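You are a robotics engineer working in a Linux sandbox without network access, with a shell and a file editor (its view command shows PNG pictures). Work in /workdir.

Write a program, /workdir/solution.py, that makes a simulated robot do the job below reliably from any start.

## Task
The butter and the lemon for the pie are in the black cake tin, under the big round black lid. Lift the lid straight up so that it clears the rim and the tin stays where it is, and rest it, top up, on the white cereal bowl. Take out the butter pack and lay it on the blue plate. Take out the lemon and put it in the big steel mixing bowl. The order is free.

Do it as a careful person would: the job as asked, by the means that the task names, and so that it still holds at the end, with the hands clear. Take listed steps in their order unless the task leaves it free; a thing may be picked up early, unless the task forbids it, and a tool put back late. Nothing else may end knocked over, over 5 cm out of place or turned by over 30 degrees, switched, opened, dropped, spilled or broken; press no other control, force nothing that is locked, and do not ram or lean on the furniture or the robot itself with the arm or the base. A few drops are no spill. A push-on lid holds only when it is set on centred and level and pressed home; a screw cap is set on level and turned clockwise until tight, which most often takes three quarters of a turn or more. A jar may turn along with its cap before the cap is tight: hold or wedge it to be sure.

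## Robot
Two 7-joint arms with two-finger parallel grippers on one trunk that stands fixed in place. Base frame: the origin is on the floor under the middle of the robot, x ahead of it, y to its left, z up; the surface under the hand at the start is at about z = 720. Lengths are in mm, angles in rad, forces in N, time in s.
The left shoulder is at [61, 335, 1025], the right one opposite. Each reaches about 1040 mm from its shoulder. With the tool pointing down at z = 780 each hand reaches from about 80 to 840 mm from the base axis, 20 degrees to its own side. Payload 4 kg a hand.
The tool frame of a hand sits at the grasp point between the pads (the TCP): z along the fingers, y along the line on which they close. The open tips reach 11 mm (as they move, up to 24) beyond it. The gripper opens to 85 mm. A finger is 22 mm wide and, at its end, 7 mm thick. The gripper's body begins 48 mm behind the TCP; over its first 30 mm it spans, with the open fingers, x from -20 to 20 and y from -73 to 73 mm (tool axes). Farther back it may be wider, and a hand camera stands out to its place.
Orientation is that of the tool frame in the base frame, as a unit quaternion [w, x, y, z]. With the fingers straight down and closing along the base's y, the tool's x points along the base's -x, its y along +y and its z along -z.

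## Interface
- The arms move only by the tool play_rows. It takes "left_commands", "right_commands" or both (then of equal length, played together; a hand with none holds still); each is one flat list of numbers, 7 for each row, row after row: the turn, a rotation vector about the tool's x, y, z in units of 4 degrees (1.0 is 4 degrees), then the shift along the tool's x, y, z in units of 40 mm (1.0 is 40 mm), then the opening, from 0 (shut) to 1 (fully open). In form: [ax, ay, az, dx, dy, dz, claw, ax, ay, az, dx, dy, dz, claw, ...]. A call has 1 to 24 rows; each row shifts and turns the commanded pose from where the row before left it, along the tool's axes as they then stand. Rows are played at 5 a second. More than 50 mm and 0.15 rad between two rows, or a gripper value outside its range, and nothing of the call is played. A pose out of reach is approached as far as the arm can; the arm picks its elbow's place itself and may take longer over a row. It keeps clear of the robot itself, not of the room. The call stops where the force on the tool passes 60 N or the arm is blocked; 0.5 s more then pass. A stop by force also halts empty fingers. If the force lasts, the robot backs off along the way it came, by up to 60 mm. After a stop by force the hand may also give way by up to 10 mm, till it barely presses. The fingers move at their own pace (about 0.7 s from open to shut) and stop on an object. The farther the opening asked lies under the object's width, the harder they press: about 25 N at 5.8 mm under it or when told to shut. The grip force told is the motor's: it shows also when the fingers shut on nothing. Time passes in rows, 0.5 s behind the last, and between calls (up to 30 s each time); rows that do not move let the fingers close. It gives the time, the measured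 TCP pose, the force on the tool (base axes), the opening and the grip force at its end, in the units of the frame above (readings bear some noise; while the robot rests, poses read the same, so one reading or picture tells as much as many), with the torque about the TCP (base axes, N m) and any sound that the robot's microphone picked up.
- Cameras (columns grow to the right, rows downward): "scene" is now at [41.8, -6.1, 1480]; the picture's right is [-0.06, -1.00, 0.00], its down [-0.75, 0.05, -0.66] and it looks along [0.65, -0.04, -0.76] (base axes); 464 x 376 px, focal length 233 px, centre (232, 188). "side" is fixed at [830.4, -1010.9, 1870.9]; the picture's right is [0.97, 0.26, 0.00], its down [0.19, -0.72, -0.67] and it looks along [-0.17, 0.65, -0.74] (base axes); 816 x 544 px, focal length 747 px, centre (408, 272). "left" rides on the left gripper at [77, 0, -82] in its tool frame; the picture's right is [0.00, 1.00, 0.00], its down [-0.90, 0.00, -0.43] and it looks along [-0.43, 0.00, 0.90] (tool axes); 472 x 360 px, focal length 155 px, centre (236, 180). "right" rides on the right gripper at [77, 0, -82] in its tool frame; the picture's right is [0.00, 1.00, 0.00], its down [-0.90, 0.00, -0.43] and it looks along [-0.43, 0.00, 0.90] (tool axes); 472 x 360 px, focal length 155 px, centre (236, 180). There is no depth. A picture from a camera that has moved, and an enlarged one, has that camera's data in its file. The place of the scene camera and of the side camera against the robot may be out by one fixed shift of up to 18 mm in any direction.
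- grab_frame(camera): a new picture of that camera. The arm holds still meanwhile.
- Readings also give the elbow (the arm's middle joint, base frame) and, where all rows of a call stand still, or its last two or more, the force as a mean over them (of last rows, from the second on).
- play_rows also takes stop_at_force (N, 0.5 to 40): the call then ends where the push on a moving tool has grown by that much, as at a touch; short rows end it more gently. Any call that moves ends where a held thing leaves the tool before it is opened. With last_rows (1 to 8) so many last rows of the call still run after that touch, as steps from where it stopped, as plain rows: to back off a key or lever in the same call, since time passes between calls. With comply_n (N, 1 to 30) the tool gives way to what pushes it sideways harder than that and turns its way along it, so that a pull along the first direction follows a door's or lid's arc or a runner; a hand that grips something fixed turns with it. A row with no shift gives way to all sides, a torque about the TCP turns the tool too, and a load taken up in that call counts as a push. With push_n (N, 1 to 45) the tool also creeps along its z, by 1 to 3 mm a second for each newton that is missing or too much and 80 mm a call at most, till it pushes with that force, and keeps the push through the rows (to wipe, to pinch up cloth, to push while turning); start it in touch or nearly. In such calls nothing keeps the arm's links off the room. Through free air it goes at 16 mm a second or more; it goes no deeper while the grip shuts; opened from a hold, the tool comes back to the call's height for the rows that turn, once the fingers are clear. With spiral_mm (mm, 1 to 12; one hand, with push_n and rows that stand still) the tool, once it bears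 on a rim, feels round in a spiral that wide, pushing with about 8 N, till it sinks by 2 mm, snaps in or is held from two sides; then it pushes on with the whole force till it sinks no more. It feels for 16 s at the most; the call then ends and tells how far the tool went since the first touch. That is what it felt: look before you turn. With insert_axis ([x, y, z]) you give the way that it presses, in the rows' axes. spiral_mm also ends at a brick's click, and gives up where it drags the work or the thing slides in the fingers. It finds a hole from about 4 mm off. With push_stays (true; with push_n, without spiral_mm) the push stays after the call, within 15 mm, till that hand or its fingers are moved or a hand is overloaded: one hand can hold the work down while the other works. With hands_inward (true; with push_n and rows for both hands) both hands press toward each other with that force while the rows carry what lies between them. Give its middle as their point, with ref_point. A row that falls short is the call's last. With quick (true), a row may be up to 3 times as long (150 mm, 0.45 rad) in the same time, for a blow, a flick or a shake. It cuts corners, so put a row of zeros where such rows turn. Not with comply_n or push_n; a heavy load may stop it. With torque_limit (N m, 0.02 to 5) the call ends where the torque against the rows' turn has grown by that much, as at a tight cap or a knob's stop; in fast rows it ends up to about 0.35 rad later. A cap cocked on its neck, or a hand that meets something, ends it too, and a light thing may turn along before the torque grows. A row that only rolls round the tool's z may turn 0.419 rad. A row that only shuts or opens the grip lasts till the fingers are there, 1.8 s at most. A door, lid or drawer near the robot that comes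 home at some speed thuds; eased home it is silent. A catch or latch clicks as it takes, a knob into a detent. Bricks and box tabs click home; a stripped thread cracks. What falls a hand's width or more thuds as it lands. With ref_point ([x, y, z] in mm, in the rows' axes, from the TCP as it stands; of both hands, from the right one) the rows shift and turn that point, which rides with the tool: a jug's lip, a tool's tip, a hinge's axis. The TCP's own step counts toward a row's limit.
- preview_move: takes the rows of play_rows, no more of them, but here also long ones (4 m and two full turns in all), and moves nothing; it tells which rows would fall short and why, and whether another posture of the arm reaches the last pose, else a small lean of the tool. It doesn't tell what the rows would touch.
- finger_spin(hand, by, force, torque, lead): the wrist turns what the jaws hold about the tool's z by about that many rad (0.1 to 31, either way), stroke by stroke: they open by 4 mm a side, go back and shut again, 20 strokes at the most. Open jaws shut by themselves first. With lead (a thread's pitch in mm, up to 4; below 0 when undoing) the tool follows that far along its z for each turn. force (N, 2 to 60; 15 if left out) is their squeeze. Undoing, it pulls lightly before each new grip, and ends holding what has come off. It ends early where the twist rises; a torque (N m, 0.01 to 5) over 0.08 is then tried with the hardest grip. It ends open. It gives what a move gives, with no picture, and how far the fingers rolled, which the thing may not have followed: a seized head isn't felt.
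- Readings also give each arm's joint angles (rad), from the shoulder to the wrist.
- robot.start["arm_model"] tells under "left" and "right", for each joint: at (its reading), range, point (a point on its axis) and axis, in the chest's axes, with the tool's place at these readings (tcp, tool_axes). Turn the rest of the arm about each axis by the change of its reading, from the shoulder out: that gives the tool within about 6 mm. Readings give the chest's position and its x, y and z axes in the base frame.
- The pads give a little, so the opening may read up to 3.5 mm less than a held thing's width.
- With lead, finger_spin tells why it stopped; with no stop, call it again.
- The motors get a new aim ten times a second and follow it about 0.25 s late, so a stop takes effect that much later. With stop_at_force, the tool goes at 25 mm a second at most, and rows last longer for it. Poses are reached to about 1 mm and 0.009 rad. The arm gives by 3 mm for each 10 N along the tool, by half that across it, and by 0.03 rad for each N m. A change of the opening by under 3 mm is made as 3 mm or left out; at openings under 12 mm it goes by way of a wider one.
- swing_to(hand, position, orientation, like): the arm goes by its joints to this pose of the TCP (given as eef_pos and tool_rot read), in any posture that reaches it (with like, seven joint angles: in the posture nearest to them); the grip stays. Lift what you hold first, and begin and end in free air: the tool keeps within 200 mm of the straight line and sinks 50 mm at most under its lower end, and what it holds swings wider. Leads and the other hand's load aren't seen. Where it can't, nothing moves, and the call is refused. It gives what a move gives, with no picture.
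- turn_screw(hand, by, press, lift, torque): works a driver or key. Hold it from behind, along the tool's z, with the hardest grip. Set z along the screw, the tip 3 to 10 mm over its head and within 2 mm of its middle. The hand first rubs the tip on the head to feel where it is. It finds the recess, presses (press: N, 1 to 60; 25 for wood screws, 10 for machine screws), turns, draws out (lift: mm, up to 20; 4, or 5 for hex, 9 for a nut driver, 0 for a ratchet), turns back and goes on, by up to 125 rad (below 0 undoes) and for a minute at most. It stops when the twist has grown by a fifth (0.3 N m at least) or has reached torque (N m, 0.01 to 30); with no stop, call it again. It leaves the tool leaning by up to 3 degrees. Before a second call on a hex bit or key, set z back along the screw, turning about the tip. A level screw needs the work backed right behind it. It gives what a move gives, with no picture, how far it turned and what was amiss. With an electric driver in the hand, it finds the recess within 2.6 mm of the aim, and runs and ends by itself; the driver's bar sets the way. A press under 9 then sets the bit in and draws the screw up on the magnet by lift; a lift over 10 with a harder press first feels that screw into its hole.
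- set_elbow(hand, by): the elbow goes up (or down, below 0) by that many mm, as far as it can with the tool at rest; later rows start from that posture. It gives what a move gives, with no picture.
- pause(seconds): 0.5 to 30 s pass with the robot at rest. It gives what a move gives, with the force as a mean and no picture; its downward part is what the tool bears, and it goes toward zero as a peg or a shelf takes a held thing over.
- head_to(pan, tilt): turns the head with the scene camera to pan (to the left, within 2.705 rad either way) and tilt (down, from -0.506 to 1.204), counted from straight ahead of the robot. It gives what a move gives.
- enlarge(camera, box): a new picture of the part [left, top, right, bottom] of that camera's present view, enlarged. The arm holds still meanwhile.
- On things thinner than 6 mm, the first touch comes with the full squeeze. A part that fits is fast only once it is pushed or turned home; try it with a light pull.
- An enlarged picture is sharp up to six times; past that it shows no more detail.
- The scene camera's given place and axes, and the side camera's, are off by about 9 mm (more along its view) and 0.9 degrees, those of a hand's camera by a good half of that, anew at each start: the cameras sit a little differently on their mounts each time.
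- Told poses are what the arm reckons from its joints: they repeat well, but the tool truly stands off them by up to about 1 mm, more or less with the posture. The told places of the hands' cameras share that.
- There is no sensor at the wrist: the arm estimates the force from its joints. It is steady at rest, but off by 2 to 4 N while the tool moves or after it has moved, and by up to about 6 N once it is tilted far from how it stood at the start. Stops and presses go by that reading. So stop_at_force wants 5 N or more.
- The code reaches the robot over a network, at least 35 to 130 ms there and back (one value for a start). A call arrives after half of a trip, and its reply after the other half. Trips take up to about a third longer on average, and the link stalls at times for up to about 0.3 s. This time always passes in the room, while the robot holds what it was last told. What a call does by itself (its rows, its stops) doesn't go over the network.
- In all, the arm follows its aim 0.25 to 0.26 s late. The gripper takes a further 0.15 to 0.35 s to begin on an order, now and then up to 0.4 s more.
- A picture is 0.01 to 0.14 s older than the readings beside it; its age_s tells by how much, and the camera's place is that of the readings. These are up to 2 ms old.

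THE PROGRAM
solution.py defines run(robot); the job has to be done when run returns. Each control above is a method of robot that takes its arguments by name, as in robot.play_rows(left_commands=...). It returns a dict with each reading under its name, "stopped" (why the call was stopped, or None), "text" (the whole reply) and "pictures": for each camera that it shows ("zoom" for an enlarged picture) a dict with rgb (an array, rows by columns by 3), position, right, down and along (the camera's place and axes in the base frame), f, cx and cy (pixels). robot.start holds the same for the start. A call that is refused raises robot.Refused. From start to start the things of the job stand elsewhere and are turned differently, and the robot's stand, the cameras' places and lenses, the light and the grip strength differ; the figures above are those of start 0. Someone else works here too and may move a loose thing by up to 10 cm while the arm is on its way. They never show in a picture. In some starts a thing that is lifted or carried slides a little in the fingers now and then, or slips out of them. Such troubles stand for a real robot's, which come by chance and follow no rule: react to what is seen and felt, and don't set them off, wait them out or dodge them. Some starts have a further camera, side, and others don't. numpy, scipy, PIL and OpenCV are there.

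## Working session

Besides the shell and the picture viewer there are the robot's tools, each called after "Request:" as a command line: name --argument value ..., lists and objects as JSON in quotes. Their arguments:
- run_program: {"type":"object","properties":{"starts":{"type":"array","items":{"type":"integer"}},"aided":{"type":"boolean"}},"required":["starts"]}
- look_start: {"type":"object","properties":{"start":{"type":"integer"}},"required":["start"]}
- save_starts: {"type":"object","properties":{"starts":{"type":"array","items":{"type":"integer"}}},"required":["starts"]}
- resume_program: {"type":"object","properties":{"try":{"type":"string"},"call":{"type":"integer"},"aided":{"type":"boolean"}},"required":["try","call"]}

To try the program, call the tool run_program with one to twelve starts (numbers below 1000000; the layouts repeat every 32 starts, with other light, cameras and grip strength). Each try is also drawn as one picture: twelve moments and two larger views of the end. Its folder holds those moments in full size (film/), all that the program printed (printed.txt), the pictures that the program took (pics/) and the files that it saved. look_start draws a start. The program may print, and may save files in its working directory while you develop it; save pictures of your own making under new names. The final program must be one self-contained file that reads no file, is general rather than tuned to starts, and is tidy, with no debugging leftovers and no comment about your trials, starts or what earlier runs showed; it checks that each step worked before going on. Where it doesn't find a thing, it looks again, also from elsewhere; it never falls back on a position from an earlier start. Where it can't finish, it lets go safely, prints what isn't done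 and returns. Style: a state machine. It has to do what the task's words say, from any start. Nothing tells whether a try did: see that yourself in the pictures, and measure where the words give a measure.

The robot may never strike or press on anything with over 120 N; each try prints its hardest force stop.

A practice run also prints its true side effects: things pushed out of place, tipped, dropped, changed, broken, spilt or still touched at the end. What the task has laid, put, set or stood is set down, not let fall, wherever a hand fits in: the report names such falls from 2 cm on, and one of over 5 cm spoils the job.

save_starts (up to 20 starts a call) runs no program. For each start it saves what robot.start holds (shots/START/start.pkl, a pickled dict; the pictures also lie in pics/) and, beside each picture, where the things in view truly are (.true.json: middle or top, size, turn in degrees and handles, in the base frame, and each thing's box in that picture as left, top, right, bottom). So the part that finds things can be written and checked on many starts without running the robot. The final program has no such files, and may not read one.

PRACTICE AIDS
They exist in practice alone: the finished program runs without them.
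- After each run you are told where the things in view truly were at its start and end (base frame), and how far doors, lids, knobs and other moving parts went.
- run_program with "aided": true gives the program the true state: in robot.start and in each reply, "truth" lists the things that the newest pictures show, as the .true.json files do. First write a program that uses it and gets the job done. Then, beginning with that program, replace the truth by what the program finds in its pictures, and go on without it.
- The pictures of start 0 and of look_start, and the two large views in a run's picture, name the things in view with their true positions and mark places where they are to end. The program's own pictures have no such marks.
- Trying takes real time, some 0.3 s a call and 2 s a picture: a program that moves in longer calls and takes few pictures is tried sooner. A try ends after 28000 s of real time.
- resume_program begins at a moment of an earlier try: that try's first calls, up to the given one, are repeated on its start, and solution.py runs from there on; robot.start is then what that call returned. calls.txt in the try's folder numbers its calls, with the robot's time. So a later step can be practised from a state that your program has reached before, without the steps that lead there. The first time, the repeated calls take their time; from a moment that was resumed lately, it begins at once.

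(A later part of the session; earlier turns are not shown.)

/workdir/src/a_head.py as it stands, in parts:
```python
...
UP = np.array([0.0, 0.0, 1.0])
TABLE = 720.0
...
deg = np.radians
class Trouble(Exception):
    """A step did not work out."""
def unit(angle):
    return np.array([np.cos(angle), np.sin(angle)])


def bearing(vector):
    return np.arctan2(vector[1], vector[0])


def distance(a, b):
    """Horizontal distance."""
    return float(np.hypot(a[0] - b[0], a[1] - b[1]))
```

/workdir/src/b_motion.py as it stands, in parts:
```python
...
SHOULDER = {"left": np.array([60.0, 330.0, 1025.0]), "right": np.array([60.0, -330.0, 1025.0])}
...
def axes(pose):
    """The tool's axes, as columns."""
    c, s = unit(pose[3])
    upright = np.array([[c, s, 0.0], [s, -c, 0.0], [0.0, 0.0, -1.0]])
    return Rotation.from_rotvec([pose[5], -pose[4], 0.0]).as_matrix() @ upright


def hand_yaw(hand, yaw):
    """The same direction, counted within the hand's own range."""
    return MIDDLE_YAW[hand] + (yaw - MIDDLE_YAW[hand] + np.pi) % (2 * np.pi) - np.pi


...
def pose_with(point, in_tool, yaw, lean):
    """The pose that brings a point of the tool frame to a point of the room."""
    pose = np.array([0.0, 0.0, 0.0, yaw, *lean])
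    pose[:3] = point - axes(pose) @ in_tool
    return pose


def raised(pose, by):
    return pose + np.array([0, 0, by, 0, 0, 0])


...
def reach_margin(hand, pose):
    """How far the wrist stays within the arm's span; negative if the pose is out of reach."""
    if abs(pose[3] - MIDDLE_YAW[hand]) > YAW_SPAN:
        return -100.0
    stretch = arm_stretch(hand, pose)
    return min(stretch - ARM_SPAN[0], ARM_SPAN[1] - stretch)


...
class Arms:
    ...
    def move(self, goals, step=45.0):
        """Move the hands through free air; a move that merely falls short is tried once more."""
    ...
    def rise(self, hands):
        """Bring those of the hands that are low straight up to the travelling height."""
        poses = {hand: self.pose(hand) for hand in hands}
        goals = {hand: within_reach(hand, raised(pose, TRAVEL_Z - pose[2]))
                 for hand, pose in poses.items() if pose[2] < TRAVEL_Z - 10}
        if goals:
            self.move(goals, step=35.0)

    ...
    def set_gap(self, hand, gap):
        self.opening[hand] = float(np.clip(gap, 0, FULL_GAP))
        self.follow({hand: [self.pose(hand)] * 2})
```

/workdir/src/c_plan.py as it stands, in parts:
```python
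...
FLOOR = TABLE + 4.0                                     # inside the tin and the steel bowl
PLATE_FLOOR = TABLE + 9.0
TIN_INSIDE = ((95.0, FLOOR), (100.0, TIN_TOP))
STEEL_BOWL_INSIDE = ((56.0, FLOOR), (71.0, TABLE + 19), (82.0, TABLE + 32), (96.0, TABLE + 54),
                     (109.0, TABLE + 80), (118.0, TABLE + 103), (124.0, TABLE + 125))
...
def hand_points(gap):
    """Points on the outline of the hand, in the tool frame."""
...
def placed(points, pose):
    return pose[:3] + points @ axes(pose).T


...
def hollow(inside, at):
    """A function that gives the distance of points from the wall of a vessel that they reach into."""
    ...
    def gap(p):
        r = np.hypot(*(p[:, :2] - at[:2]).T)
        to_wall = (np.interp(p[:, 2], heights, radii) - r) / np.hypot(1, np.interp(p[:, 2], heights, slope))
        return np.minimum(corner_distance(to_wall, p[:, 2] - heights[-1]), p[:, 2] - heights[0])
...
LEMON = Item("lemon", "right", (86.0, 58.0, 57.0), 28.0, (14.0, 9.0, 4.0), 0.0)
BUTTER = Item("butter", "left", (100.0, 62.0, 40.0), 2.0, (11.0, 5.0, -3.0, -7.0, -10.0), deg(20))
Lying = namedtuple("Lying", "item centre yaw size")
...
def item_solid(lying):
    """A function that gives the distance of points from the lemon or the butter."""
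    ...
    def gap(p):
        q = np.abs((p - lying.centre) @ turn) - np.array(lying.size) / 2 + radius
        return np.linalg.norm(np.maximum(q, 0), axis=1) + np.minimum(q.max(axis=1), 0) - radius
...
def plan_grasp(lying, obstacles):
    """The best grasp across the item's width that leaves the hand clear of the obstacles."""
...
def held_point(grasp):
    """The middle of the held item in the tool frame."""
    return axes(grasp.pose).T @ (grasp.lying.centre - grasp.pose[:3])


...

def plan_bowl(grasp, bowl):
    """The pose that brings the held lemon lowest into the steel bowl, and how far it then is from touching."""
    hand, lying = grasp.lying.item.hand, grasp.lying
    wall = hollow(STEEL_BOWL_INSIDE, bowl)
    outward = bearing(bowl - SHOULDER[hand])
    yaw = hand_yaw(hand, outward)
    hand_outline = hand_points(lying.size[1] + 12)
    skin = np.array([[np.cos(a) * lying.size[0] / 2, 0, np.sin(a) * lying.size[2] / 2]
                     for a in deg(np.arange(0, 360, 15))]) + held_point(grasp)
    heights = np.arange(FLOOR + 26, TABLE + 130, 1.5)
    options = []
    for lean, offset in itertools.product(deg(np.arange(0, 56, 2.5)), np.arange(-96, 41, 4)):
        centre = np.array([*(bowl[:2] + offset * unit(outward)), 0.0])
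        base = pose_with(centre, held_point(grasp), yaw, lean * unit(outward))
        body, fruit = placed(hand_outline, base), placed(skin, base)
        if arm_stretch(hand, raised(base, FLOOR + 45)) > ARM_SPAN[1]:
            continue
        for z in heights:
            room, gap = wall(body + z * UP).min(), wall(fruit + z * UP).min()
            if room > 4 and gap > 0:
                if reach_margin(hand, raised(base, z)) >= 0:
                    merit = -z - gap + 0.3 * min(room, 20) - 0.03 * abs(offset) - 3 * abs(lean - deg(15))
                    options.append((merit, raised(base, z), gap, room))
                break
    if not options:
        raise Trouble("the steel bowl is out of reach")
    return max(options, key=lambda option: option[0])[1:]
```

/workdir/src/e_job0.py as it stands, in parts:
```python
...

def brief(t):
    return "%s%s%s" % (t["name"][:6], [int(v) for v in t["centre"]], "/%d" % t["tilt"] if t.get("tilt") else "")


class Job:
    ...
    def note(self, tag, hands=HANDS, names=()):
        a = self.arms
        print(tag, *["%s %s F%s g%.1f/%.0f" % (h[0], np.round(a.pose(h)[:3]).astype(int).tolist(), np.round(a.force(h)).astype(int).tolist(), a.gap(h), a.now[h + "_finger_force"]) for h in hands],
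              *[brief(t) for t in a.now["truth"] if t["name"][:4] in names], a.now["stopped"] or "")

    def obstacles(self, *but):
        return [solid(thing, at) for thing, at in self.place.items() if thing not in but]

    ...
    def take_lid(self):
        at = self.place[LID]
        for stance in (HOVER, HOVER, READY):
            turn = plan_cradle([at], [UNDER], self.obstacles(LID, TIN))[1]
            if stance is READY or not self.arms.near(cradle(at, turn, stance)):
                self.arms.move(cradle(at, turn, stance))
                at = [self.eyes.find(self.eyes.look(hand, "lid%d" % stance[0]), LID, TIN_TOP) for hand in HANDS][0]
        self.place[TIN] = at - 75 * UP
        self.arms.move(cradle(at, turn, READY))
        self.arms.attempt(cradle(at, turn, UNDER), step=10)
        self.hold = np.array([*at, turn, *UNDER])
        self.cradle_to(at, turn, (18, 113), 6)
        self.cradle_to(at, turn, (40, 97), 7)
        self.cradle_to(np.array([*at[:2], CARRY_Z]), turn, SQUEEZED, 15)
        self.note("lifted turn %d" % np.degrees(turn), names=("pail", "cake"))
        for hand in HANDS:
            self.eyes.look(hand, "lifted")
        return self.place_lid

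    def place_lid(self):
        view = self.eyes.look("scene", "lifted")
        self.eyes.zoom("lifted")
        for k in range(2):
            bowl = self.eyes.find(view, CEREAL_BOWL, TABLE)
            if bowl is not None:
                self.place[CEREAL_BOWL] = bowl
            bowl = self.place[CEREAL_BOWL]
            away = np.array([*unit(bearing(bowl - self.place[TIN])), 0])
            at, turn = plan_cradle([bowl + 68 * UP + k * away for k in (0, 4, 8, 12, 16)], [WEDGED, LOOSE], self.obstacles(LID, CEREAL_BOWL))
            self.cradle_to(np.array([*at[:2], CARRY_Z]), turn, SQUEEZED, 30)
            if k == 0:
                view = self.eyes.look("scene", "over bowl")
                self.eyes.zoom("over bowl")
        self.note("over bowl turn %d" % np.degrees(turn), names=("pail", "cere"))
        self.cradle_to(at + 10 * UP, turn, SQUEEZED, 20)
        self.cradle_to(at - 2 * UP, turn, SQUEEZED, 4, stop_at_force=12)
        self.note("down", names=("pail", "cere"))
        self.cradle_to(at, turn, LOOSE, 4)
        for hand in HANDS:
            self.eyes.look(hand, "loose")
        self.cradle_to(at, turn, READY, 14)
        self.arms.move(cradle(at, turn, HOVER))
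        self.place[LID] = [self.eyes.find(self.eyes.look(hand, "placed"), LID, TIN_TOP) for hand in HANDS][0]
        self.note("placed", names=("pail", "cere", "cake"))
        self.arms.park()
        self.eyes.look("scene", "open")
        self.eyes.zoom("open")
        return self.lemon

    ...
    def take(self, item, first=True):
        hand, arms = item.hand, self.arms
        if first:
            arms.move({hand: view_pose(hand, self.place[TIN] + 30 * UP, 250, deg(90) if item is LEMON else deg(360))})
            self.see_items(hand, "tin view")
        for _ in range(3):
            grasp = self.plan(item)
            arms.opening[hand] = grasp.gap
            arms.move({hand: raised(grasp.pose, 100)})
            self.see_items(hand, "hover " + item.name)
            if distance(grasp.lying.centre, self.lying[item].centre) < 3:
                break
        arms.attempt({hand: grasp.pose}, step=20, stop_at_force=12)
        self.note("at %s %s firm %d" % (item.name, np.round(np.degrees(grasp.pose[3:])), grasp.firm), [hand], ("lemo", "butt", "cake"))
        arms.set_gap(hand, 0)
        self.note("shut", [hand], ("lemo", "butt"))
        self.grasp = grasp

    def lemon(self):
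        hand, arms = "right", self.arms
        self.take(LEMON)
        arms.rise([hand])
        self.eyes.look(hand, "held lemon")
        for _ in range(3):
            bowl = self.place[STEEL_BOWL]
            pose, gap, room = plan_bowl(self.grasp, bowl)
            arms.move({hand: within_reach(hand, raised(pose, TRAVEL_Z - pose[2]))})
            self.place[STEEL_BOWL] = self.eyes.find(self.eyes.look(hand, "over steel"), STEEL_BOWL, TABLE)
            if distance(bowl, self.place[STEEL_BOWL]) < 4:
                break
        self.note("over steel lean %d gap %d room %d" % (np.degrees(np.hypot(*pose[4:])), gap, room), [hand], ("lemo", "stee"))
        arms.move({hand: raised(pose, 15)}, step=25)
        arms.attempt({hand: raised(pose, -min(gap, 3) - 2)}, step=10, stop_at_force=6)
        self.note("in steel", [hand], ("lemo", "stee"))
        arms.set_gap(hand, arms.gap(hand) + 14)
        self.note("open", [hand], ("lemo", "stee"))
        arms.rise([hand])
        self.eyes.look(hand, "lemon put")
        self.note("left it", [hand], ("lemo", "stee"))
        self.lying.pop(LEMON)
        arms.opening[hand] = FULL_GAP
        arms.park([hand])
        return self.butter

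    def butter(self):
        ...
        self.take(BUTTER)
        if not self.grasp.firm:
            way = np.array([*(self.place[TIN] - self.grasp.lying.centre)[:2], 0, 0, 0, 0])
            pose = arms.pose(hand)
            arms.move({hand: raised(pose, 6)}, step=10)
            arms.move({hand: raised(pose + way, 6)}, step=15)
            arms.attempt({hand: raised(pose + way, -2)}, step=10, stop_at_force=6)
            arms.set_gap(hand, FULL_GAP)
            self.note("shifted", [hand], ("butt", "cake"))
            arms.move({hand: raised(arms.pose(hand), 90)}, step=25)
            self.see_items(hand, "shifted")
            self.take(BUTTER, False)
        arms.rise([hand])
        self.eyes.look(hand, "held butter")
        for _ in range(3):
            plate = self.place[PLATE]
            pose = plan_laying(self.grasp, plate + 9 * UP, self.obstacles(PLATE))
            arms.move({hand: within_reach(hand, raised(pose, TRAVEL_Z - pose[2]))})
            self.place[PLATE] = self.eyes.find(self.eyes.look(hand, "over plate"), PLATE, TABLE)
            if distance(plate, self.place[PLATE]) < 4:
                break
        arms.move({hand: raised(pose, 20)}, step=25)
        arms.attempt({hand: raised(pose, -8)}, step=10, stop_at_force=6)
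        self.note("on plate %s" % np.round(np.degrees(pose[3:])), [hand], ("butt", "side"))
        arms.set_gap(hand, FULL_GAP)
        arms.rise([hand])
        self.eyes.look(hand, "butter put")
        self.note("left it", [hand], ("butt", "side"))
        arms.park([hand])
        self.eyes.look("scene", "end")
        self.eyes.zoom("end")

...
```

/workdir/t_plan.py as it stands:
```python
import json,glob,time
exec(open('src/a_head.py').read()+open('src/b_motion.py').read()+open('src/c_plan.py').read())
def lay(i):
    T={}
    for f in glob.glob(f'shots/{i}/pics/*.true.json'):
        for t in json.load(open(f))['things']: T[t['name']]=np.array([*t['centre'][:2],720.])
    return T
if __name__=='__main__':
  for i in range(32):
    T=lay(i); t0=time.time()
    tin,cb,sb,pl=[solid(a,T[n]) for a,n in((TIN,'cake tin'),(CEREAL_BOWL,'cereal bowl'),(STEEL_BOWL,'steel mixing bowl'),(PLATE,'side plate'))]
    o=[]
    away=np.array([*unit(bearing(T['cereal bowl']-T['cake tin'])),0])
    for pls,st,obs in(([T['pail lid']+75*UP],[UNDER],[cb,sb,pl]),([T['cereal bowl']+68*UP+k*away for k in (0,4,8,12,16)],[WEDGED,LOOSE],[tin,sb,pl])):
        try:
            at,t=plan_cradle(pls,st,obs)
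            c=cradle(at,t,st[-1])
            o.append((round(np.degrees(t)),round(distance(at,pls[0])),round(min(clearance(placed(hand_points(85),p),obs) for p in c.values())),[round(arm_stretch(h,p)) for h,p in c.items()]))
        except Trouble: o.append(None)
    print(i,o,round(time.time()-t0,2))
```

Request:
resume_program --try "012_start0" --call 74 --aided true

```text
start 0: the program ran to its end; ended at 173 s after 49 calls; force stops 0; side effects: none; picture: runs/021_start0/film.png
truly, at the start (base frame, mm): pail lid middle [500.0, 50.0, 811.0], turned -90.0 degrees; cereal bowl middle [432.0, -266.0, 754.0], turned 70.0 degrees; side plate middle [740.0, 142.0, 730.0], turned 175.0 degrees; steel mixing bowl middle [884.0, -215.0, 782.0], turned -134.0 degrees; cake tin middle [500.0, 50.0, 757.0], turned -90.0 degrees
truly, at the end (base frame, mm): pail lid middle [433.0, -267.0, 804.0], turned -90.0 degrees; butter pack middle [500.0, 89.0, 744.0], turned 0.0 degrees; side plate middle [740.0, 142.0, 730.0], turned 175.0 degrees; lemon middle [898.0, -220.0, 752.0]; steel mixing bowl middle [884.0, -215.0, 782.0], turned -134.0 degrees; cake tin middle [500.0, 50.0, 757.0], turned -90.0 degrees; pastry brush middle [910.0, 220.0, 726.0], turned -87.0 degrees
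61 62.0 1.0 0.2   | . 62.0 0.9 0.2   | up 61.2 0.0 -0.8 [([500.0, 90.0, 744.0], 0)]  | 
60.7 61.6 0.6 -0.8   | . 62.0 1.3 -0.7   | up 61.2 0.0 -1.3 [([500.0, 89.0, 744.0], 0)]  | 
60.4 61.2 2.6 0.3   | . 61.2 2.6 0.4   | up 61.2 2.5 -1.9 [([501.0, 90.0, 756.0], 0)]  | moved 61.2 2.9 -2.4 [([500.0, 89.0, 756.0], 0)]  | 
60.2 61.2 2.3 0.5   | . 61.6 3.0 0.5   | up 61.2 2.5 -3.0 [([500.0, 90.0, 756.0], 0)]  | moved 61.2 2.4 -3.0 [([499.0, 90.0, 756.0], 0)]  | 
60 60.8 9.1 0.2   | . 60.4 0.0 0.2   | up 60.4 0.5 -0.4 [([500.0, 89.0, 744.0], 0)] stopped in row 1 (left hand): the held thing left the tool; the commanded pose is now the measured one | 
open 76.4 0.1 0.2   |
```

```bash
cd /workdir && python3 - <<'E'
s=open('src/e_job0.py').read()
s=s.replace('''        arms.set_gap(hand, 0)
        self.note("shut", [hand], ("lemo", "butt"))
''','''        if item is LEMON:
            arms.set_gap(hand, 0)
        else:
            out = []
            for g in np.arange(61.6, 54, -0.2):
                arms.set_gap(hand, g + 4)
                arms.set_gap(hand, g)
                f = [arms.now[hand + "_finger_force"]]
                for _ in range(2):
                    arms.now = self.robot.pause(seconds=0.6)
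                    f.append(arms.now[hand + "_finger_force"])
                out.append("%.1f:%.1f/%.1f" % (g, arms.gap(hand), np.mean(f[1:])) + ("!%.0f" % max(f) if max(f) > 5 else ""))
                if (np.mean(f[1:]) > 2.1 and not (grasp.firm and SWEEP) and max(f) < 5) or (max(f) > 5 and SWEEP and grasp.firm):
                    break
            print(*out)
            if grasp.firm and SWEEP:
                arms.set_gap(hand, 80)
                arms.rise([hand])
                raise Trouble("sweep done")
        self.note("shut", [hand], ("lemo", "butt"))
''')
s=s.replace("def brief(t):","SWEEP = True\n\n\ndef brief(t):")
s=s.replace('''a.now["stopped"] or "")''','''(a.now["stopped"] or "")[:70])''')
open('src/e_job0.py','w').write(s)
E
cat src/a_head.py src/b_motion.py src/c_plan.py src/d_truth.py src/e_job0.py > solution.py
```

```text
(no output)
```

Request:
run_program --starts '[2,9,10,13,19,31]' --aided true

```text
start 2: the program ran to its end; ended at 234 s after 170 calls; force stops 0; side effects: none; picture: runs/022_start2/film.png
truly, at the start (base frame, mm): pail lid middle [350.0, 150.0, 811.0], turned -90.0 degrees; cereal bowl middle [302.0, -238.0, 754.0], turned -16.0 degrees; side plate middle [610.0, 200.0, 730.0], turned -90.0 degrees; steel mixing bowl middle [852.0, -138.0, 782.0], turned 175.0 degrees; cake tin middle [350.0, 150.0, 757.0], turned -90.0 degrees
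truly, at the end (base frame, mm): pail lid middle [303.0, -238.0, 804.0], turned -90.0 degrees; cereal bowl middle [302.0, -238.0, 754.0], turned -16.0 degrees; butter pack middle [351.0, 152.0, 744.0], turned 0.0 degrees; side plate middle [610.0, 200.0, 730.0], turned -90.0 degrees; lemon middle [872.0, -137.0, 752.0]; steel mixing bowl middle [852.0, -138.0, 782.0], turned 175.0 degrees; cake tin middle [350.0, 150.0, 757.0], turned -90.0 degrees
lifted turn 0 l [350, 250, 874] F[-1, 8, -3] g85.5/0 r [351, 50, 874] F[1, -6, -3] g85.5/0 pail l[351, 150, 905] cake t[350, 150, 757] 
over bowl turn 0 l [302, -138, 875] F[-1, 10, -2] g85.5/0 r [304, -338, 876] F[1, -5, -2] g85.5/1 pail l[304, -238, 906] cereal[302, -238, 754] 
down l [302, -139, 773] F[-1, 9, 3] g85.5/0 r [304, -338, 772] F[2, -5, 2] g85.5/0 pail l[304, -238, 804] cereal[302, -238, 754] 
placed l [302, -94, 938] F[-1, 3, -3] g85.2/0 r [302, -382, 939] F[0, 1, -2] g85.2/0 pail l[303, -238, 804] cereal[302, -238, 754] cake t[350, 150, 757] 
at lemon [ 90.  -0. -20.] firm 1 r [347, 98, 758] F[1, 0, 0] g80.0/0 butter[350, 190, 744] lemon[347, 96, 752] cake t[350, 150, 757] 
shut r [348, 98, 759] F[0, 0, 3] g51.5/28 butter[350, 190, 744] lemon[348, 96, 752] 
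over steel lean 17 gap 0 room 16 r [835, -143, 918] F[0, -1, -3] g51.5/27 lemon[838, -143, 911] steel [852, -138, 782] 
in steel r [852, -138, 763] F[-1, 0, 4] g51.5/28 lemon[854, -139, 756] steel [852, -138, 782] 
open r [851, -139, 763] F[0, 0, -1] g65.5/0 lemon[876, -138, 752] steel [852, -138, 782] 
left it r [838, -142, 920] F[0, -1, -1] g65.5/0 lemon[872, -137, 752] steel [852, -138, 782] 
at butter [360.   0.  -0.] firm 0 l [350, 190, 773] F[1, 0, 0] g76.5/0 butter[350, 190, 744] lemon[872, -137, 752] cake t[350, 150, 757] 
61.6:62.5/0.4 61.4:61.5/1.2 61.2:62.0/0.2 61.0:61.5/1.9 60.8:61.5/2.9
shut l [350, 190, 773] F[1, 1, 0] g61.5/3 butter[350, 191, 744] lemon[872, -137, 752] 
shifted l [351, 150, 772] F[0, 0, 1] g85.2/0 butter[351, 151, 744] cake t[350, 150, 757] 
at butter [360.  10.  -0.] firm 1 l [349, 152, 751] F[1, 0, 0] g85.2/0 butter[351, 151, 744] lemon[872, -137, 752] cake t[350, 150, 757] 
61.6:62.5/0.0 61.4:61.5/1.2 61.2:62.0/0.7 61.0:61.5/2.2 60.8:61.5/2.5 60.6:61.2/2.5 60.4:61.2/2.5 60.2:61.2/2.8 60.0:60.8/1.9 59.8:60.5/2.3 59.6:60.5/3.1 59.4:60.5/3.1 59.2:60.0/2.8 59.0:60.0/2.6 58.8:60.0/2.8 58.6:59.5/2.8!14
TROUBLE butter sweep done

start 9: the program ran to its end; ended at 197 s after 138 calls; force stops 0; side effects: none; picture: runs/022_start9/film.png
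truly, at the start (base frame, mm): pail lid middle [550.0, 100.0, 811.0], turned -90.0 degrees; cereal bowl middle [574.0, -143.0, 754.0], turned 149.0 degrees; side plate middle [788.0, 245.0, 730.0], turned 4.0 degrees; steel mixing bowl middle [961.0, -129.0, 782.0], turned 21.0 degrees; cake tin middle [550.0, 100.0, 757.0], turned -90.0 degrees
truly, at the end (base frame, mm): pail lid middle [575.0, -155.0, 804.0], turned -83.0 degrees; cereal bowl middle [574.0, -143.0, 754.0], turned 149.0 degrees; butter pack middle [552.0, 101.0, 744.0], turned 0.0 degrees; side plate middle [788.0, 245.0, 730.0], turned 4.0 degrees; lemon middle [1006.0, -124.0, 756.0]; steel mixing bowl middle [961.0, -129.0, 782.0], turned 21.0 degrees; cake tin middle [550.0, 100.0, 757.0], turned -90.0 degrees
lifted turn 0 l [550, 202, 874] F[0, 3, 0] g85.3/0 r [551, 0, 874] F[-2, -7, -2] g85.3/0 pail l[550, 101, 905] cake t[550, 100, 757] 
over bowl turn 6 l [565, -55, 872] F[-2, 3, -1] g85.3/0 r [586, -255, 875] F[0, -5, -1] g85.3/0 pail l[575, -155, 905]/1 cereal[574, -143, 754] 
down l [565, -55, 772] F[-2, 5, 4] g85.6/0 r [586, -255, 772] F[-1, -5, 2] g85.6/0 pail l[576, -155, 804] cereal[574, -143, 754] 
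placed l [560, -11, 938] F[-2, -2, -2] g85.3/0 r [591, -298, 938] F[0, 0, -1] g85.3/0 pail l[575, -155, 804] cereal[574, -143, 754] cake t[550, 100, 757] 
at lemon [ 90.  -0. -20.] firm 1 r [547, 47, 757] F[-2, -2, 1] g79.9/0 butter[550, 140, 744] lemon[547, 46, 752] cake t[550, 100, 757] 
shut r [547, 47, 757] F[-2, -1, -1] g51.6/27 butter[550, 140, 744] lemon[547, 46, 752] 
over steel lean 45 gap 0 room 10 r [977, -124, 918] F[-1, 1, -2] g51.6/26 lemon[981, -123, 915] steel [961, -129, 782] 
in steel r [984, -124, 764] F[0, 1, 0] g51.6/27 lemon[988, -123, 760] steel [961, -129, 782] 
open r [984, -124, 762] F[0, 1, -1] g65.6/0 lemon[1006, -124, 756] steel [961, -129, 782] 
left it r [979, -125, 920] F[-1, 0, -1] g65.6/0 lemon[1006, -124, 756] steel [961, -129, 782] 
at butter [360.   0.  -0.] firm 0 l [550, 140, 773] F[-3, -1, 1] g76.4/0 butter[550, 140, 744] lemon[1006, -124, 756] cake t[550, 100, 757] 
61.6:62.4/0.3 61.4:62.1/0.6 61.2:62.1/0.2 61.0:61.6/1.6 60.8:61.6/2.2
shut l [550, 140, 773] F[-2, -1, 1] g61.6/2 butter[550, 140, 744] lemon[1006, -124, 756] 
shifted l [551, 100, 772] F[-1, -1, 0] g85.3/0 butter[551, 101, 744] cake t[550, 100, 757] 
at butter [360.  20.  -0.] firm 1 l [547, 101, 751] F[-1, -2, 1] g85.3/0 butter[551, 101, 744] lemon[1006, -124, 756] cake t[550, 100, 757] 
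61.6:62.4/0.3 61.4:62.1/1.1 61.2:62.1/0.6 61.0:61.6/1.9 60.8:61.6/2.5 60.6:61.6/2.6 60.4:61.6/2.6 60.2:59.1/11.6!23
TROUBLE butter sweep done

start 10: the program ran to its end; ended at 208 s after 150 calls; force stops 0; side effects: none; picture: runs/022_start10/film.png
truly, at the start (base frame, mm): pail lid middle [500.0, 100.0, 811.0], turned -90.0 degrees; cereal bowl middle [728.0, -134.0, 754.0], turned 171.0 degrees; side plate middle [709.0, 380.0, 730.0], turned 31.0 degrees; steel mixing bowl middle [991.0, -135.0, 782.0], turned 101.0 degrees; cake tin middle [500.0, 100.0, 757.0], turned -90.0 degrees
truly, at the end (base frame, mm): pail lid middle [728.0, -133.0, 804.0], turned -90.0 degrees; cereal bowl middle [728.0, -134.0, 754.0], turned 171.0 degrees; butter pack middle [500.0, 100.0, 744.0], turned 0.0 degrees; side plate middle [709.0, 380.0, 730.0], turned 31.0 degrees; lemon middle [1037.0, -128.0, 757.0]; steel mixing bowl middle [990.0, -135.0, 782.0], turned 102.0 degrees; cake tin middle [500.0, 100.0, 757.0], turned -90.0 degrees
lifted turn 0 l [501, 200, 874] F[2, 7, -1] g85.5/0 r [501, -2, 874] F[1, -7, -1] g85.5/0 pail l[501, 99, 906] cake t[500, 100, 757] 
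over bowl turn 0 l [728, -32, 873] F[1, 5, 0] g85.2/0 r [729, -233, 877] F[1, -5, 0] g85.2/1 pail l[728, -133, 906]/1 cereal[728, -134, 754] 
down l [728, -32, 772] F[-1, 7, 3] g85.5/0 r [729, -234, 773] F[1, -4, 0] g85.2/1 pail l[729, -133, 804] cereal[728, -134, 754] 
placed l [728, 10, 938] F[1, 0, -1] g85.2/0 r [727, -278, 938] F[1, 2, 0] g85.2/0 pail l[728, -133, 804] cereal[728, -134, 754] cake t[500, 100, 757] 
at lemon [ 90.  -0. -20.] firm 1 r [497, 48, 757] F[-2, 1, 0] g80.5/0 butter[500, 140, 744] lemon[497, 46, 752] cake t[500, 100, 757] 
shut r [498, 49, 759] F[-2, 0, 3] g51.5/29 butter[500, 140, 744] lemon[498, 46, 752] 
over steel lean 55 gap 20 room 4 r [1017, -130, 920] F[-1, 1, -1] g51.2/28 lemon[1023, -129, 915] steel [991, -135, 782] 
in steel r [1017, -128, 782] F[-1, 1, 0] g51.2/28 lemon[1023, -127, 777] steel [990, -136, 783]/1 
open r [1017, -129, 783] F[0, 1, 0] g65.2/0 lemon[1036, -132, 758] steel [990, -135, 783] 
left it r [1017, -129, 918] F[0, 0, 0] g65.2/0 lemon[1037, -128, 757] steel [990, -135, 782] 
at butter [360.   0.  -0.] firm 0 l [500, 140, 773] F[1, -1, -1] g76.5/0 butter[500, 140, 744] lemon[1037, -128, 757] cake t[500, 100, 757] 
61.6:62.5/0.0 61.4:61.5/1.3 61.2:62.0/0.6 61.0:61.5/2.1 60.8:61.5/3.3
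shut l [500, 140, 774] F[1, 0, 2] g61.5/3 butter[500, 140, 744] lemon[1037, -128, 757] 
shifted l [500, 100, 772] F[1, -2, 0] g85.2/0 butter[500, 100, 744] cake t[500, 100, 757] 
at butter [360.  20.  -0.] firm 1 l [497, 100, 751] F[0, 1, 0] g85.2/0 butter[500, 100, 744] lemon[1037, -128, 757] cake t[500, 100, 757] 
61.6:62.5/0.2 61.4:61.5/0.8 61.2:62.0/0.5 61.0:61.5/1.5 60.8:61.5/2.5 60.6:61.5/2.7 60.4:61.2/2.7 60.2:61.2/3.1 60.0:61.2/2.9 59.8:61.2/3.0 59.6:61.2/4.8!5
TROUBLE butter sweep done

start 13: the program ran to its end; ended at 212 s after 153 calls; force stops 0; side effects: lemon was dropped, not set down; lemon was let fall 5 cm into its place; picture: runs/022_start13/film.png
truly, at the start (base frame, mm): pail lid middle [500.0, 150.0, 811.0], turned -90.0 degrees; cereal bowl middle [445.0, -198.0, 754.0], turned 50.0 degrees; side plate middle [739.0, 395.0, 730.0], turned -19.0 degrees; steel mixing bowl middle [986.0, -96.0, 782.0], turned -31.0 degrees; cake tin middle [500.0, 150.0, 757.0], turned -90.0 degrees
truly, at the end (base frame, mm): pail lid middle [446.0, -198.0, 804.0], turned -89.0 degrees; cereal bowl middle [445.0, -198.0, 754.0], turned 50.0 degrees; butter pack middle [500.0, 150.0, 744.0], turned 0.0 degrees; side plate middle [739.0, 395.0, 730.0], turned -19.0 degrees; lemon middle [979.0, -97.0, 752.0]; steel mixing bowl middle [987.0, -96.0, 782.0], turned -31.0 degrees; cake tin middle [500.0, 150.0, 757.0], turned -90.0 degrees
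lifted turn 0 l [501, 252, 875] F[-2, 8, 2] g85.6/1 r [501, 48, 873] F[-1, -7, -1] g85.6/2 pail l[501, 152, 905]/1 cake t[500, 150, 757] 
over bowl turn 0 l [446, -98, 873] F[0, 7, 1] g85.6/0 r [446, -299, 874] F[-1, -4, 2] g85.6/0 pail l[446, -199, 905] cereal[445, -198, 754] 
down l [446, -98, 772] F[-2, 8, 6] g85.6/0 r [446, -299, 772] F[-1, -3, 4] g85.6/1 pail l[446, -199, 804] cereal[445, -198, 754] 
placed l [445, -54, 938] F[0, 1, 1] g85.2/0 r [445, -342, 938] F[0, 3, 2] g85.2/0 pail l[446, -198, 804] cereal[445, -198, 754] cake t[500, 150, 757] 
at lemon [ 90.  -0. -20.] firm 1 r [497, 98, 757] F[-2, 1, 2] g80.4/0 butter[500, 190, 744] lemon[497, 96, 752] cake t[500, 150, 757] 
shut r [497, 99, 758] F[-2, 1, 3] g50.8/33 butter[500, 190, 744] lemon[497, 96, 752] 
over steel lean 32 gap 6 room 4 r [912, -115, 919] F[-1, 1, -1] g50.4/33 lemon[915, -115, 913] steel [986, -96, 782] 
in steel r [925, -111, 812] F[1, 1, 0] g50.4/33 lemon[929, -111, 806] steel [986, -96, 782] 
open r [925, -111, 812] F[0, 1, 1] g64.4/0 lemon[978, -93, 752] steel [987, -96, 782] 
left it r [911, -115, 919] F[0, 2, 0] g64.4/0 lemon[979, -97, 752] steel [987, -96, 782] 
at butter [360.   0.  -0.] firm 0 l [501, 190, 773] F[2, 1, 1] g76.4/0 butter[500, 190, 744] lemon[979, -97, 752] cake t[500, 150, 757] 
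61.6:62.4/0.2 61.4:61.6/1.3 61.2:62.0/0.5 61.0:61.6/2.0 60.8:61.6/0.6 60.6:61.6/2.1
shut l [501, 189, 773] F[2, 1, 1] g61.6/2 butter[500, 189, 744] lemon[979, -97, 752] 
shifted l [501, 150, 772] F[1, 0, 1] g85.2/0 butter[500, 150, 744] cake t[500, 150, 757] 
at butter [360.  20.  -0.] firm 1 l [497, 151, 751] F[1, 0, -1] g85.2/0 butter[500, 150, 744] lemon[979, -97, 752] cake t[500, 150, 757] 
61.6:62.4/0.3 61.4:61.6/1.5 61.2:62.0/0.2 61.0:61.6/1.8 60.8:62.0/1.0 60.6:61.6/2.6 60.4:61.2/3.3 60.2:61.2/3.4 60.0:61.2/3.5 59.8:61.2/3.0 59.6:60.0/0.1!14
TROUBLE butter sweep done

start 19: the program ran to its end; ended at 215 s after 146 calls; force stops 0; side effects: none; picture: runs/022_start19/film.png
truly, at the start (base frame, mm): pail lid middle [500.0, 100.0, 811.0], turned -90.0 degrees; cereal bowl middle [425.0, -262.0, 754.0], turned -148.0 degrees; side plate middle [756.0, 186.0, 730.0], turned -95.0 degrees; steel mixing bowl middle [1000.0, -194.0, 782.0], turned 170.0 degrees; cake tin middle [500.0, 100.0, 757.0], turned -90.0 degrees
truly, at the end (base frame, mm): pail lid middle [426.0, -262.0, 804.0], turned -90.0 degrees; cereal bowl middle [425.0, -262.0, 754.0], turned -148.0 degrees; butter pack middle [500.0, 99.0, 744.0], turned 0.0 degrees; side plate middle [756.0, 186.0, 730.0], turned -95.0 degrees; lemon middle [1046.0, -187.0, 757.0]; steel mixing bowl middle [999.0, -194.0, 782.0], turned 170.0 degrees; cake tin middle [500.0, 100.0, 757.0], turned -90.0 degrees
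lifted turn 0 l [500, 200, 874] F[0, 8, -2] g85.3/0 r [501, -1, 874] F[-1, -4, 0] g85.3/1 pail l[501, 100, 905] cake t[500, 100, 757] 
over bowl turn 0 l [426, -161, 873] F[-1, 6, -1] g85.6/0 r [427, -362, 874] F[-1, -4, 1] g85.6/0 pail l[427, -262, 905] cereal[425, -262, 754] 
down l [426, -162, 772] F[0, 7, 2] g85.6/0 r [427, -363, 772] F[-3, -5, 7] g85.6/1 pail l[427, -262, 804] cereal[425, -262, 754] 
placed l [424, -117, 938] F[1, 0, -2] g85.3/0 r [425, -407, 938] F[0, 2, 0] g85.3/0 pail l[426, -262, 804] cereal[425, -262, 754] cake t[500, 100, 757] 
at lemon [ 90.  -0. -20.] firm 1 r [497, 48, 756] F[0, 2, 3] g80.5/0 butter[500, 140, 744] lemon[497, 46, 752] cake t[500, 100, 757] 
shut r [497, 48, 758] F[0, 2, 4] g51.3/32 butter[500, 140, 744] lemon[497, 46, 752] 
over steel lean 52 gap 14 room 4 r [1022, -190, 919] F[-2, 2, 2] g50.8/31 lemon[1026, -189, 914] steel [1000, -194, 782] 
in steel r [1024, -191, 776] F[-2, 1, 2] g50.8/31 lemon[1028, -190, 772] steel [999, -194, 783] 
open r [1023, -191, 776] F[-2, 0, 2] g64.8/0 lemon[1046, -188, 757] steel [999, -194, 783] 
left it r [1022, -191, 919] F[-2, 2, 3] g64.8/0 lemon[1046, -187, 757] steel [999, -194, 782] 
at butter [360.   0.  -0.] firm 0 l [499, 139, 772] F[0, 1, 3] g76.4/0 butter[500, 140, 744] lemon[1046, -187, 757] cake t[500, 100, 757] 
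61.6:62.4/0.5 61.4:61.6/1.5 61.2:62.1/0.4 61.0:61.6/1.9 60.8:61.6/0.7 60.6:61.6/2.5
shut l [500, 140, 773] F[-1, 0, 3] g61.6/2 butter[500, 140, 744] lemon[1046, -187, 757] 
shifted l [500, 99, 772] F[-1, -1, 1] g85.3/0 butter[500, 99, 744] cake t[500, 100, 757] 
at butter [360.  20.  -0.] firm 1 l [498, 98, 750] F[0, 0, 0] g85.3/0 butter[500, 99, 744] lemon[1046, -187, 757] cake t[500, 100, 757] 
61.6:62.4/0.2 61.4:61.6/1.8 61.2:62.1/0.8 61.0:61.6/2.0 60.8:61.6/1.0 60.6:61.6/2.1 60.4:61.3/2.8 60.2:61.3/3.0 60.0:60.5/1.9!19
TROUBLE butter sweep done

start 31: the program ran to its end; ended at 205 s after 137 calls; force stops 0; side effects: none; picture: runs/022_start31/film.png
truly, at the start (base frame, mm): pail lid middle [550.0, 150.0, 811.0], turned -90.0 degrees; cereal bowl middle [559.0, -99.0, 754.0], turned -65.0 degrees; side plate middle [810.0, 200.0, 730.0], turned -90.0 degrees; steel mixing bowl middle [955.0, -175.0, 782.0], turned -140.0 degrees; cake tin middle [550.0, 150.0, 757.0], turned -90.0 degrees
truly, at the end (base frame, mm): pail lid middle [560.0, -107.0, 804.0], turned -87.0 degrees; cereal bowl middle [559.0, -99.0, 754.0], turned -65.0 degrees; butter pack middle [550.0, 149.0, 744.0], turned 0.0 degrees; side plate middle [810.0, 200.0, 730.0], turned -90.0 degrees; lemon middle [999.0, -173.0, 755.0]; steel mixing bowl middle [955.0, -175.0, 782.0], turned -140.0 degrees; cake tin middle [550.0, 150.0, 757.0], turned -90.0 degrees
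lifted turn 0 l [550, 251, 874] F[-2, 9, -2] g85.5/0 r [551, 50, 874] F[2, -8, -3] g85.5/0 pail l[551, 150, 906] cake t[550, 150, 757] 
over bowl turn 3 l [556, -7, 873] F[-1, 7, -1] g85.5/1 r [566, -208, 874] F[2, -5, -1] g85.3/1 pail l[561, -107, 906] cereal[559, -99, 754] 
down l [556, -6, 772] F[-4, 6, 2] g85.5/0 r [566, -207, 772] F[0, -6, 3] g85.5/0 pail l[561, -107, 804] cereal[559, -99, 754] 
placed l [550, 36, 938] F[0, 2, -3] g85.3/0 r [567, -250, 938] F[0, 0, -2] g85.3/0 pail l[560, -107, 804] cereal[559, -99, 754] cake t[550, 150, 757] 
at lemon [ 90.  -0. -20.] firm 1 r [547, 98, 758] F[0, -1, 1] g80.3/0 butter[550, 190, 744] lemon[547, 96, 752] cake t[550, 150, 757] 
shut r [547, 98, 759] F[0, -1, 4] g51.2/30 butter[550, 190, 744] lemon[548, 96, 752] 
over steel lean 40 gap 0 room 16 r [963, -173, 919] F[2, -1, -1] g51.2/30 lemon[969, -172, 913] steel [955, -175, 782] 
in steel r [976, -172, 765] F[2, -2, 1] g51.2/30 lemon[981, -171, 759] steel [955, -175, 782] 
open r [975, -172, 762] F[1, -2, -2] g65.3/0 lemon[999, -173, 755] steel [955, -175, 782] 
left it r [965, -173, 920] F[0, -2, -2] g65.3/0 lemon[999, -173, 755] steel [955, -175, 782] 
at butter [360.   0.  -0.] firm 0 l [550, 190, 773] F[-1, 1, -2] g76.4/0 butter[550, 190, 744] lemon[999, -173, 755] cake t[550, 150, 757] 
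61.6:62.4/0.1 61.4:61.6/1.5 61.2:61.9/0.6 61.0:61.6/2.2
shut l [550, 190, 773] F[-1, 1, -2] g61.6/2 butter[550, 190, 744] lemon[999, -173, 755] 
shifted l [549, 150, 772] F[1, 2, 1] g85.3/0 butter[550, 149, 744] cake t[550, 150, 757] 
at butter [360.  20.  -0.] firm 1 l [546, 149, 751] F[1, 2, -1] g85.3/0 butter[550, 149, 744] lemon[999, -173, 755] cake t[550, 150, 757] 
61.6:62.4/0.2 61.4:61.9/1.0 61.2:61.9/0.4 61.0:61.6/2.0 60.8:61.6/2.8 60.6:61.1/3.1 60.4:61.1/2.7 60.2:61.1/3.3 60.0:60.3/0.1!23
TROUBLE butter sweep done
```

```bash
cd /workdir && python3 - <<'E'
s=open('src/c_plan.py').read()
i=s.index('def plan_bowl')
s=s[:i]+'''def plan_bowl(grasp, bowl):
    """The pose that brings the held lemon lowest into the steel bowl, with the hand clear of the wall."""
    hand, size = grasp.lying.item.hand, grasp.lying.size
    wall = hollow(STEEL_BOWL_INSIDE, bowl)
    outward = bearing(bowl - SHOULDER[hand])
    outline = hand_points(size[1] + 8)
    skin = held_point(grasp) + [[np.cos(a) * size[0] / 2, np.sin(a) * size[2] / 2, 0] for a in deg(np.arange(0, 360, 15))] \\
        @ np.array([[*unit(grasp.lying.yaw), 0], UP, UP]) @ axes(grasp.pose)
    options = []
    for lean, offset in itertools.product(deg(np.arange(10, 58, 2.0)), np.arange(-92, 45, 4)):
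        centre = np.array([*(bowl[:2] + offset * unit(outward)), 0.0])
        pose = pose_with(centre, held_point(grasp), hand_yaw(hand, outward), lean * unit(outward))
        body, fruit = placed(outline, pose), placed(skin, pose)
        low, high = FLOOR + 20, TABLE + 170
        while high - low > 1:
            z = (low + high) / 2
            clear = wall(body + z * UP).min() > 2 and wall(fruit + z * UP).min() > 0
            low, high = (low, z) if clear else (z, high)
        if reach_margin(hand, raised(pose, high)) >= 0:
            room = wall(body + high * UP).min()
            options.append((-high + 0.4 * min(room, 20) - 0.04 * abs(offset) - 3 * lean, raised(pose, high)))
    if not options:
        raise Trouble("the steel bowl is out of reach")
    return max(options, key=lambda option: option[0])[1]
'''
s=s.replace("PLATE_FLOOR = TABLE + 9.0","PLATE_FLOOR = TABLE + 6.0")
open('src/c_plan.py','w').write(s)
s=open('src/e_job0.py').read()
s=s.replace("SWEEP = True","SWEEP = False").replace("np.arange(61.6, 54, -0.2)","np.arange(61.0, 54, -0.2)").replace("np.mean(f[1:]) > 2.1","np.mean(f[1:]) > 2.3")
s=s.replace("pose, gap, room = plan_bowl(self.grasp, bowl)","pose = plan_bowl(self.grasp, bowl)")
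s=s.replace('''        self.note("over steel lean %d gap %d room %d" % (np.degrees(np.hypot(*pose[4:])), gap, room), [hand], ("lemo", "stee"))\n''','')
s=s.replace("raised(pose, -min(gap, 3) - 2)","raised(pose, -1)").replace("arms.gap(hand) + 14","arms.gap(hand) + 12")
s=s.replace("plate + 9 * UP","plate + 6 * UP").replace("raised(pose, -8)","raised(pose, -4)")
# quieter
for tag in ('"lifted turn','"over bowl turn','"down"','"open"','"shut"','"left it"'):
    s=s.replace('self.note('+tag,'self.quiet('+tag)
s=s.replace('    def obstacles','''    def quiet(self, *args, **kw):
        if self.arms.now["stopped"]:
            self.note(*args, **kw)

    def obstacles''')
s=s.replace('self.note("at %s','self.quiet("at %s').replace('self.note("placed"','self.quiet("placed"').replace('self.note("shifted"','self.quiet("shifted"')
s=s.replace('''        arms.move({hand: raised(pose, 20)}, step=25)
''','''        self.note("over plate", [hand], ("butt",))
        arms.move({hand: raised(pose, 20)}, step=25)
''')
s=s.replace('"on plate %s" % np.round(np.degrees(pose[3:])), [hand], ("butt", "side")','"on plate", [hand], ("butt",)').replace('[hand], ("lemo", "stee"))\n        arms.set_gap','[hand], ("lemo",))\n        arms.set_gap').replace('[:70])','[:50])')
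open('src/e_job0.py','w').write(s)
E
cat > t_plan3.py <<'E'
exec(open('t_plan.py').read().split("if __name__")[0])
np.set_printoptions(precision=1,suppress=True)
for i in (0,6,9,10,13,19,20,22,23,28,31):
    T=lay(i); c=T['cake tin']
    obs=[hollow(TIN_INSIDE,c)]
    le=Lying(LEMON,c+[-3,-54,32],deg(90),LEMON.size); bu=Lying(BUTTER,c+[0,40,24],0,BUTTER.size)
    g=plan_grasp(le,obs+[item_solid(bu)])
    t1=time.time(); p=plan_bowl(g,T['steel mixing bowl']); t2=time.time()
    cen=p[:3]+axes(p)@held_point(g)
    print(i,round(distance(T['steel mixing bowl'],SHOULDER['right'])),cen-T['steel mixing bowl'],round(np.degrees(np.hypot(*p[4:]))),round(t2-t1,1))
E
python3 t_plan3.py; cat src/a_head.py src/b_motion.py src/c_plan.py src/d_truth.py src/e_job0.py > solution.py
```

```text
0 832 [-15.8  -2.2  38.3] 16 0.5
6 912 [27.7  4.3 44.5] 42 0.5
9 923 [31.2  7.  45.1] 46 0.5
10 951 [31.3  6.6 58.2] 54 0.5
13 955 [27.1  6.9 59.4] 54 0.5
19 950 [19.8  2.9 55.4] 50 0.4
20 941 [19.7  3.3 46.8] 48 0.4
22 931 [23.7  3.6 45.1] 46 0.4
23 951 [31.5  5.5 58.2] 54 0.5
28 922 [31.8  3.5 45.1] 46 0.5
31 908 [23.6  4.1 44. ] 40 0.5
```

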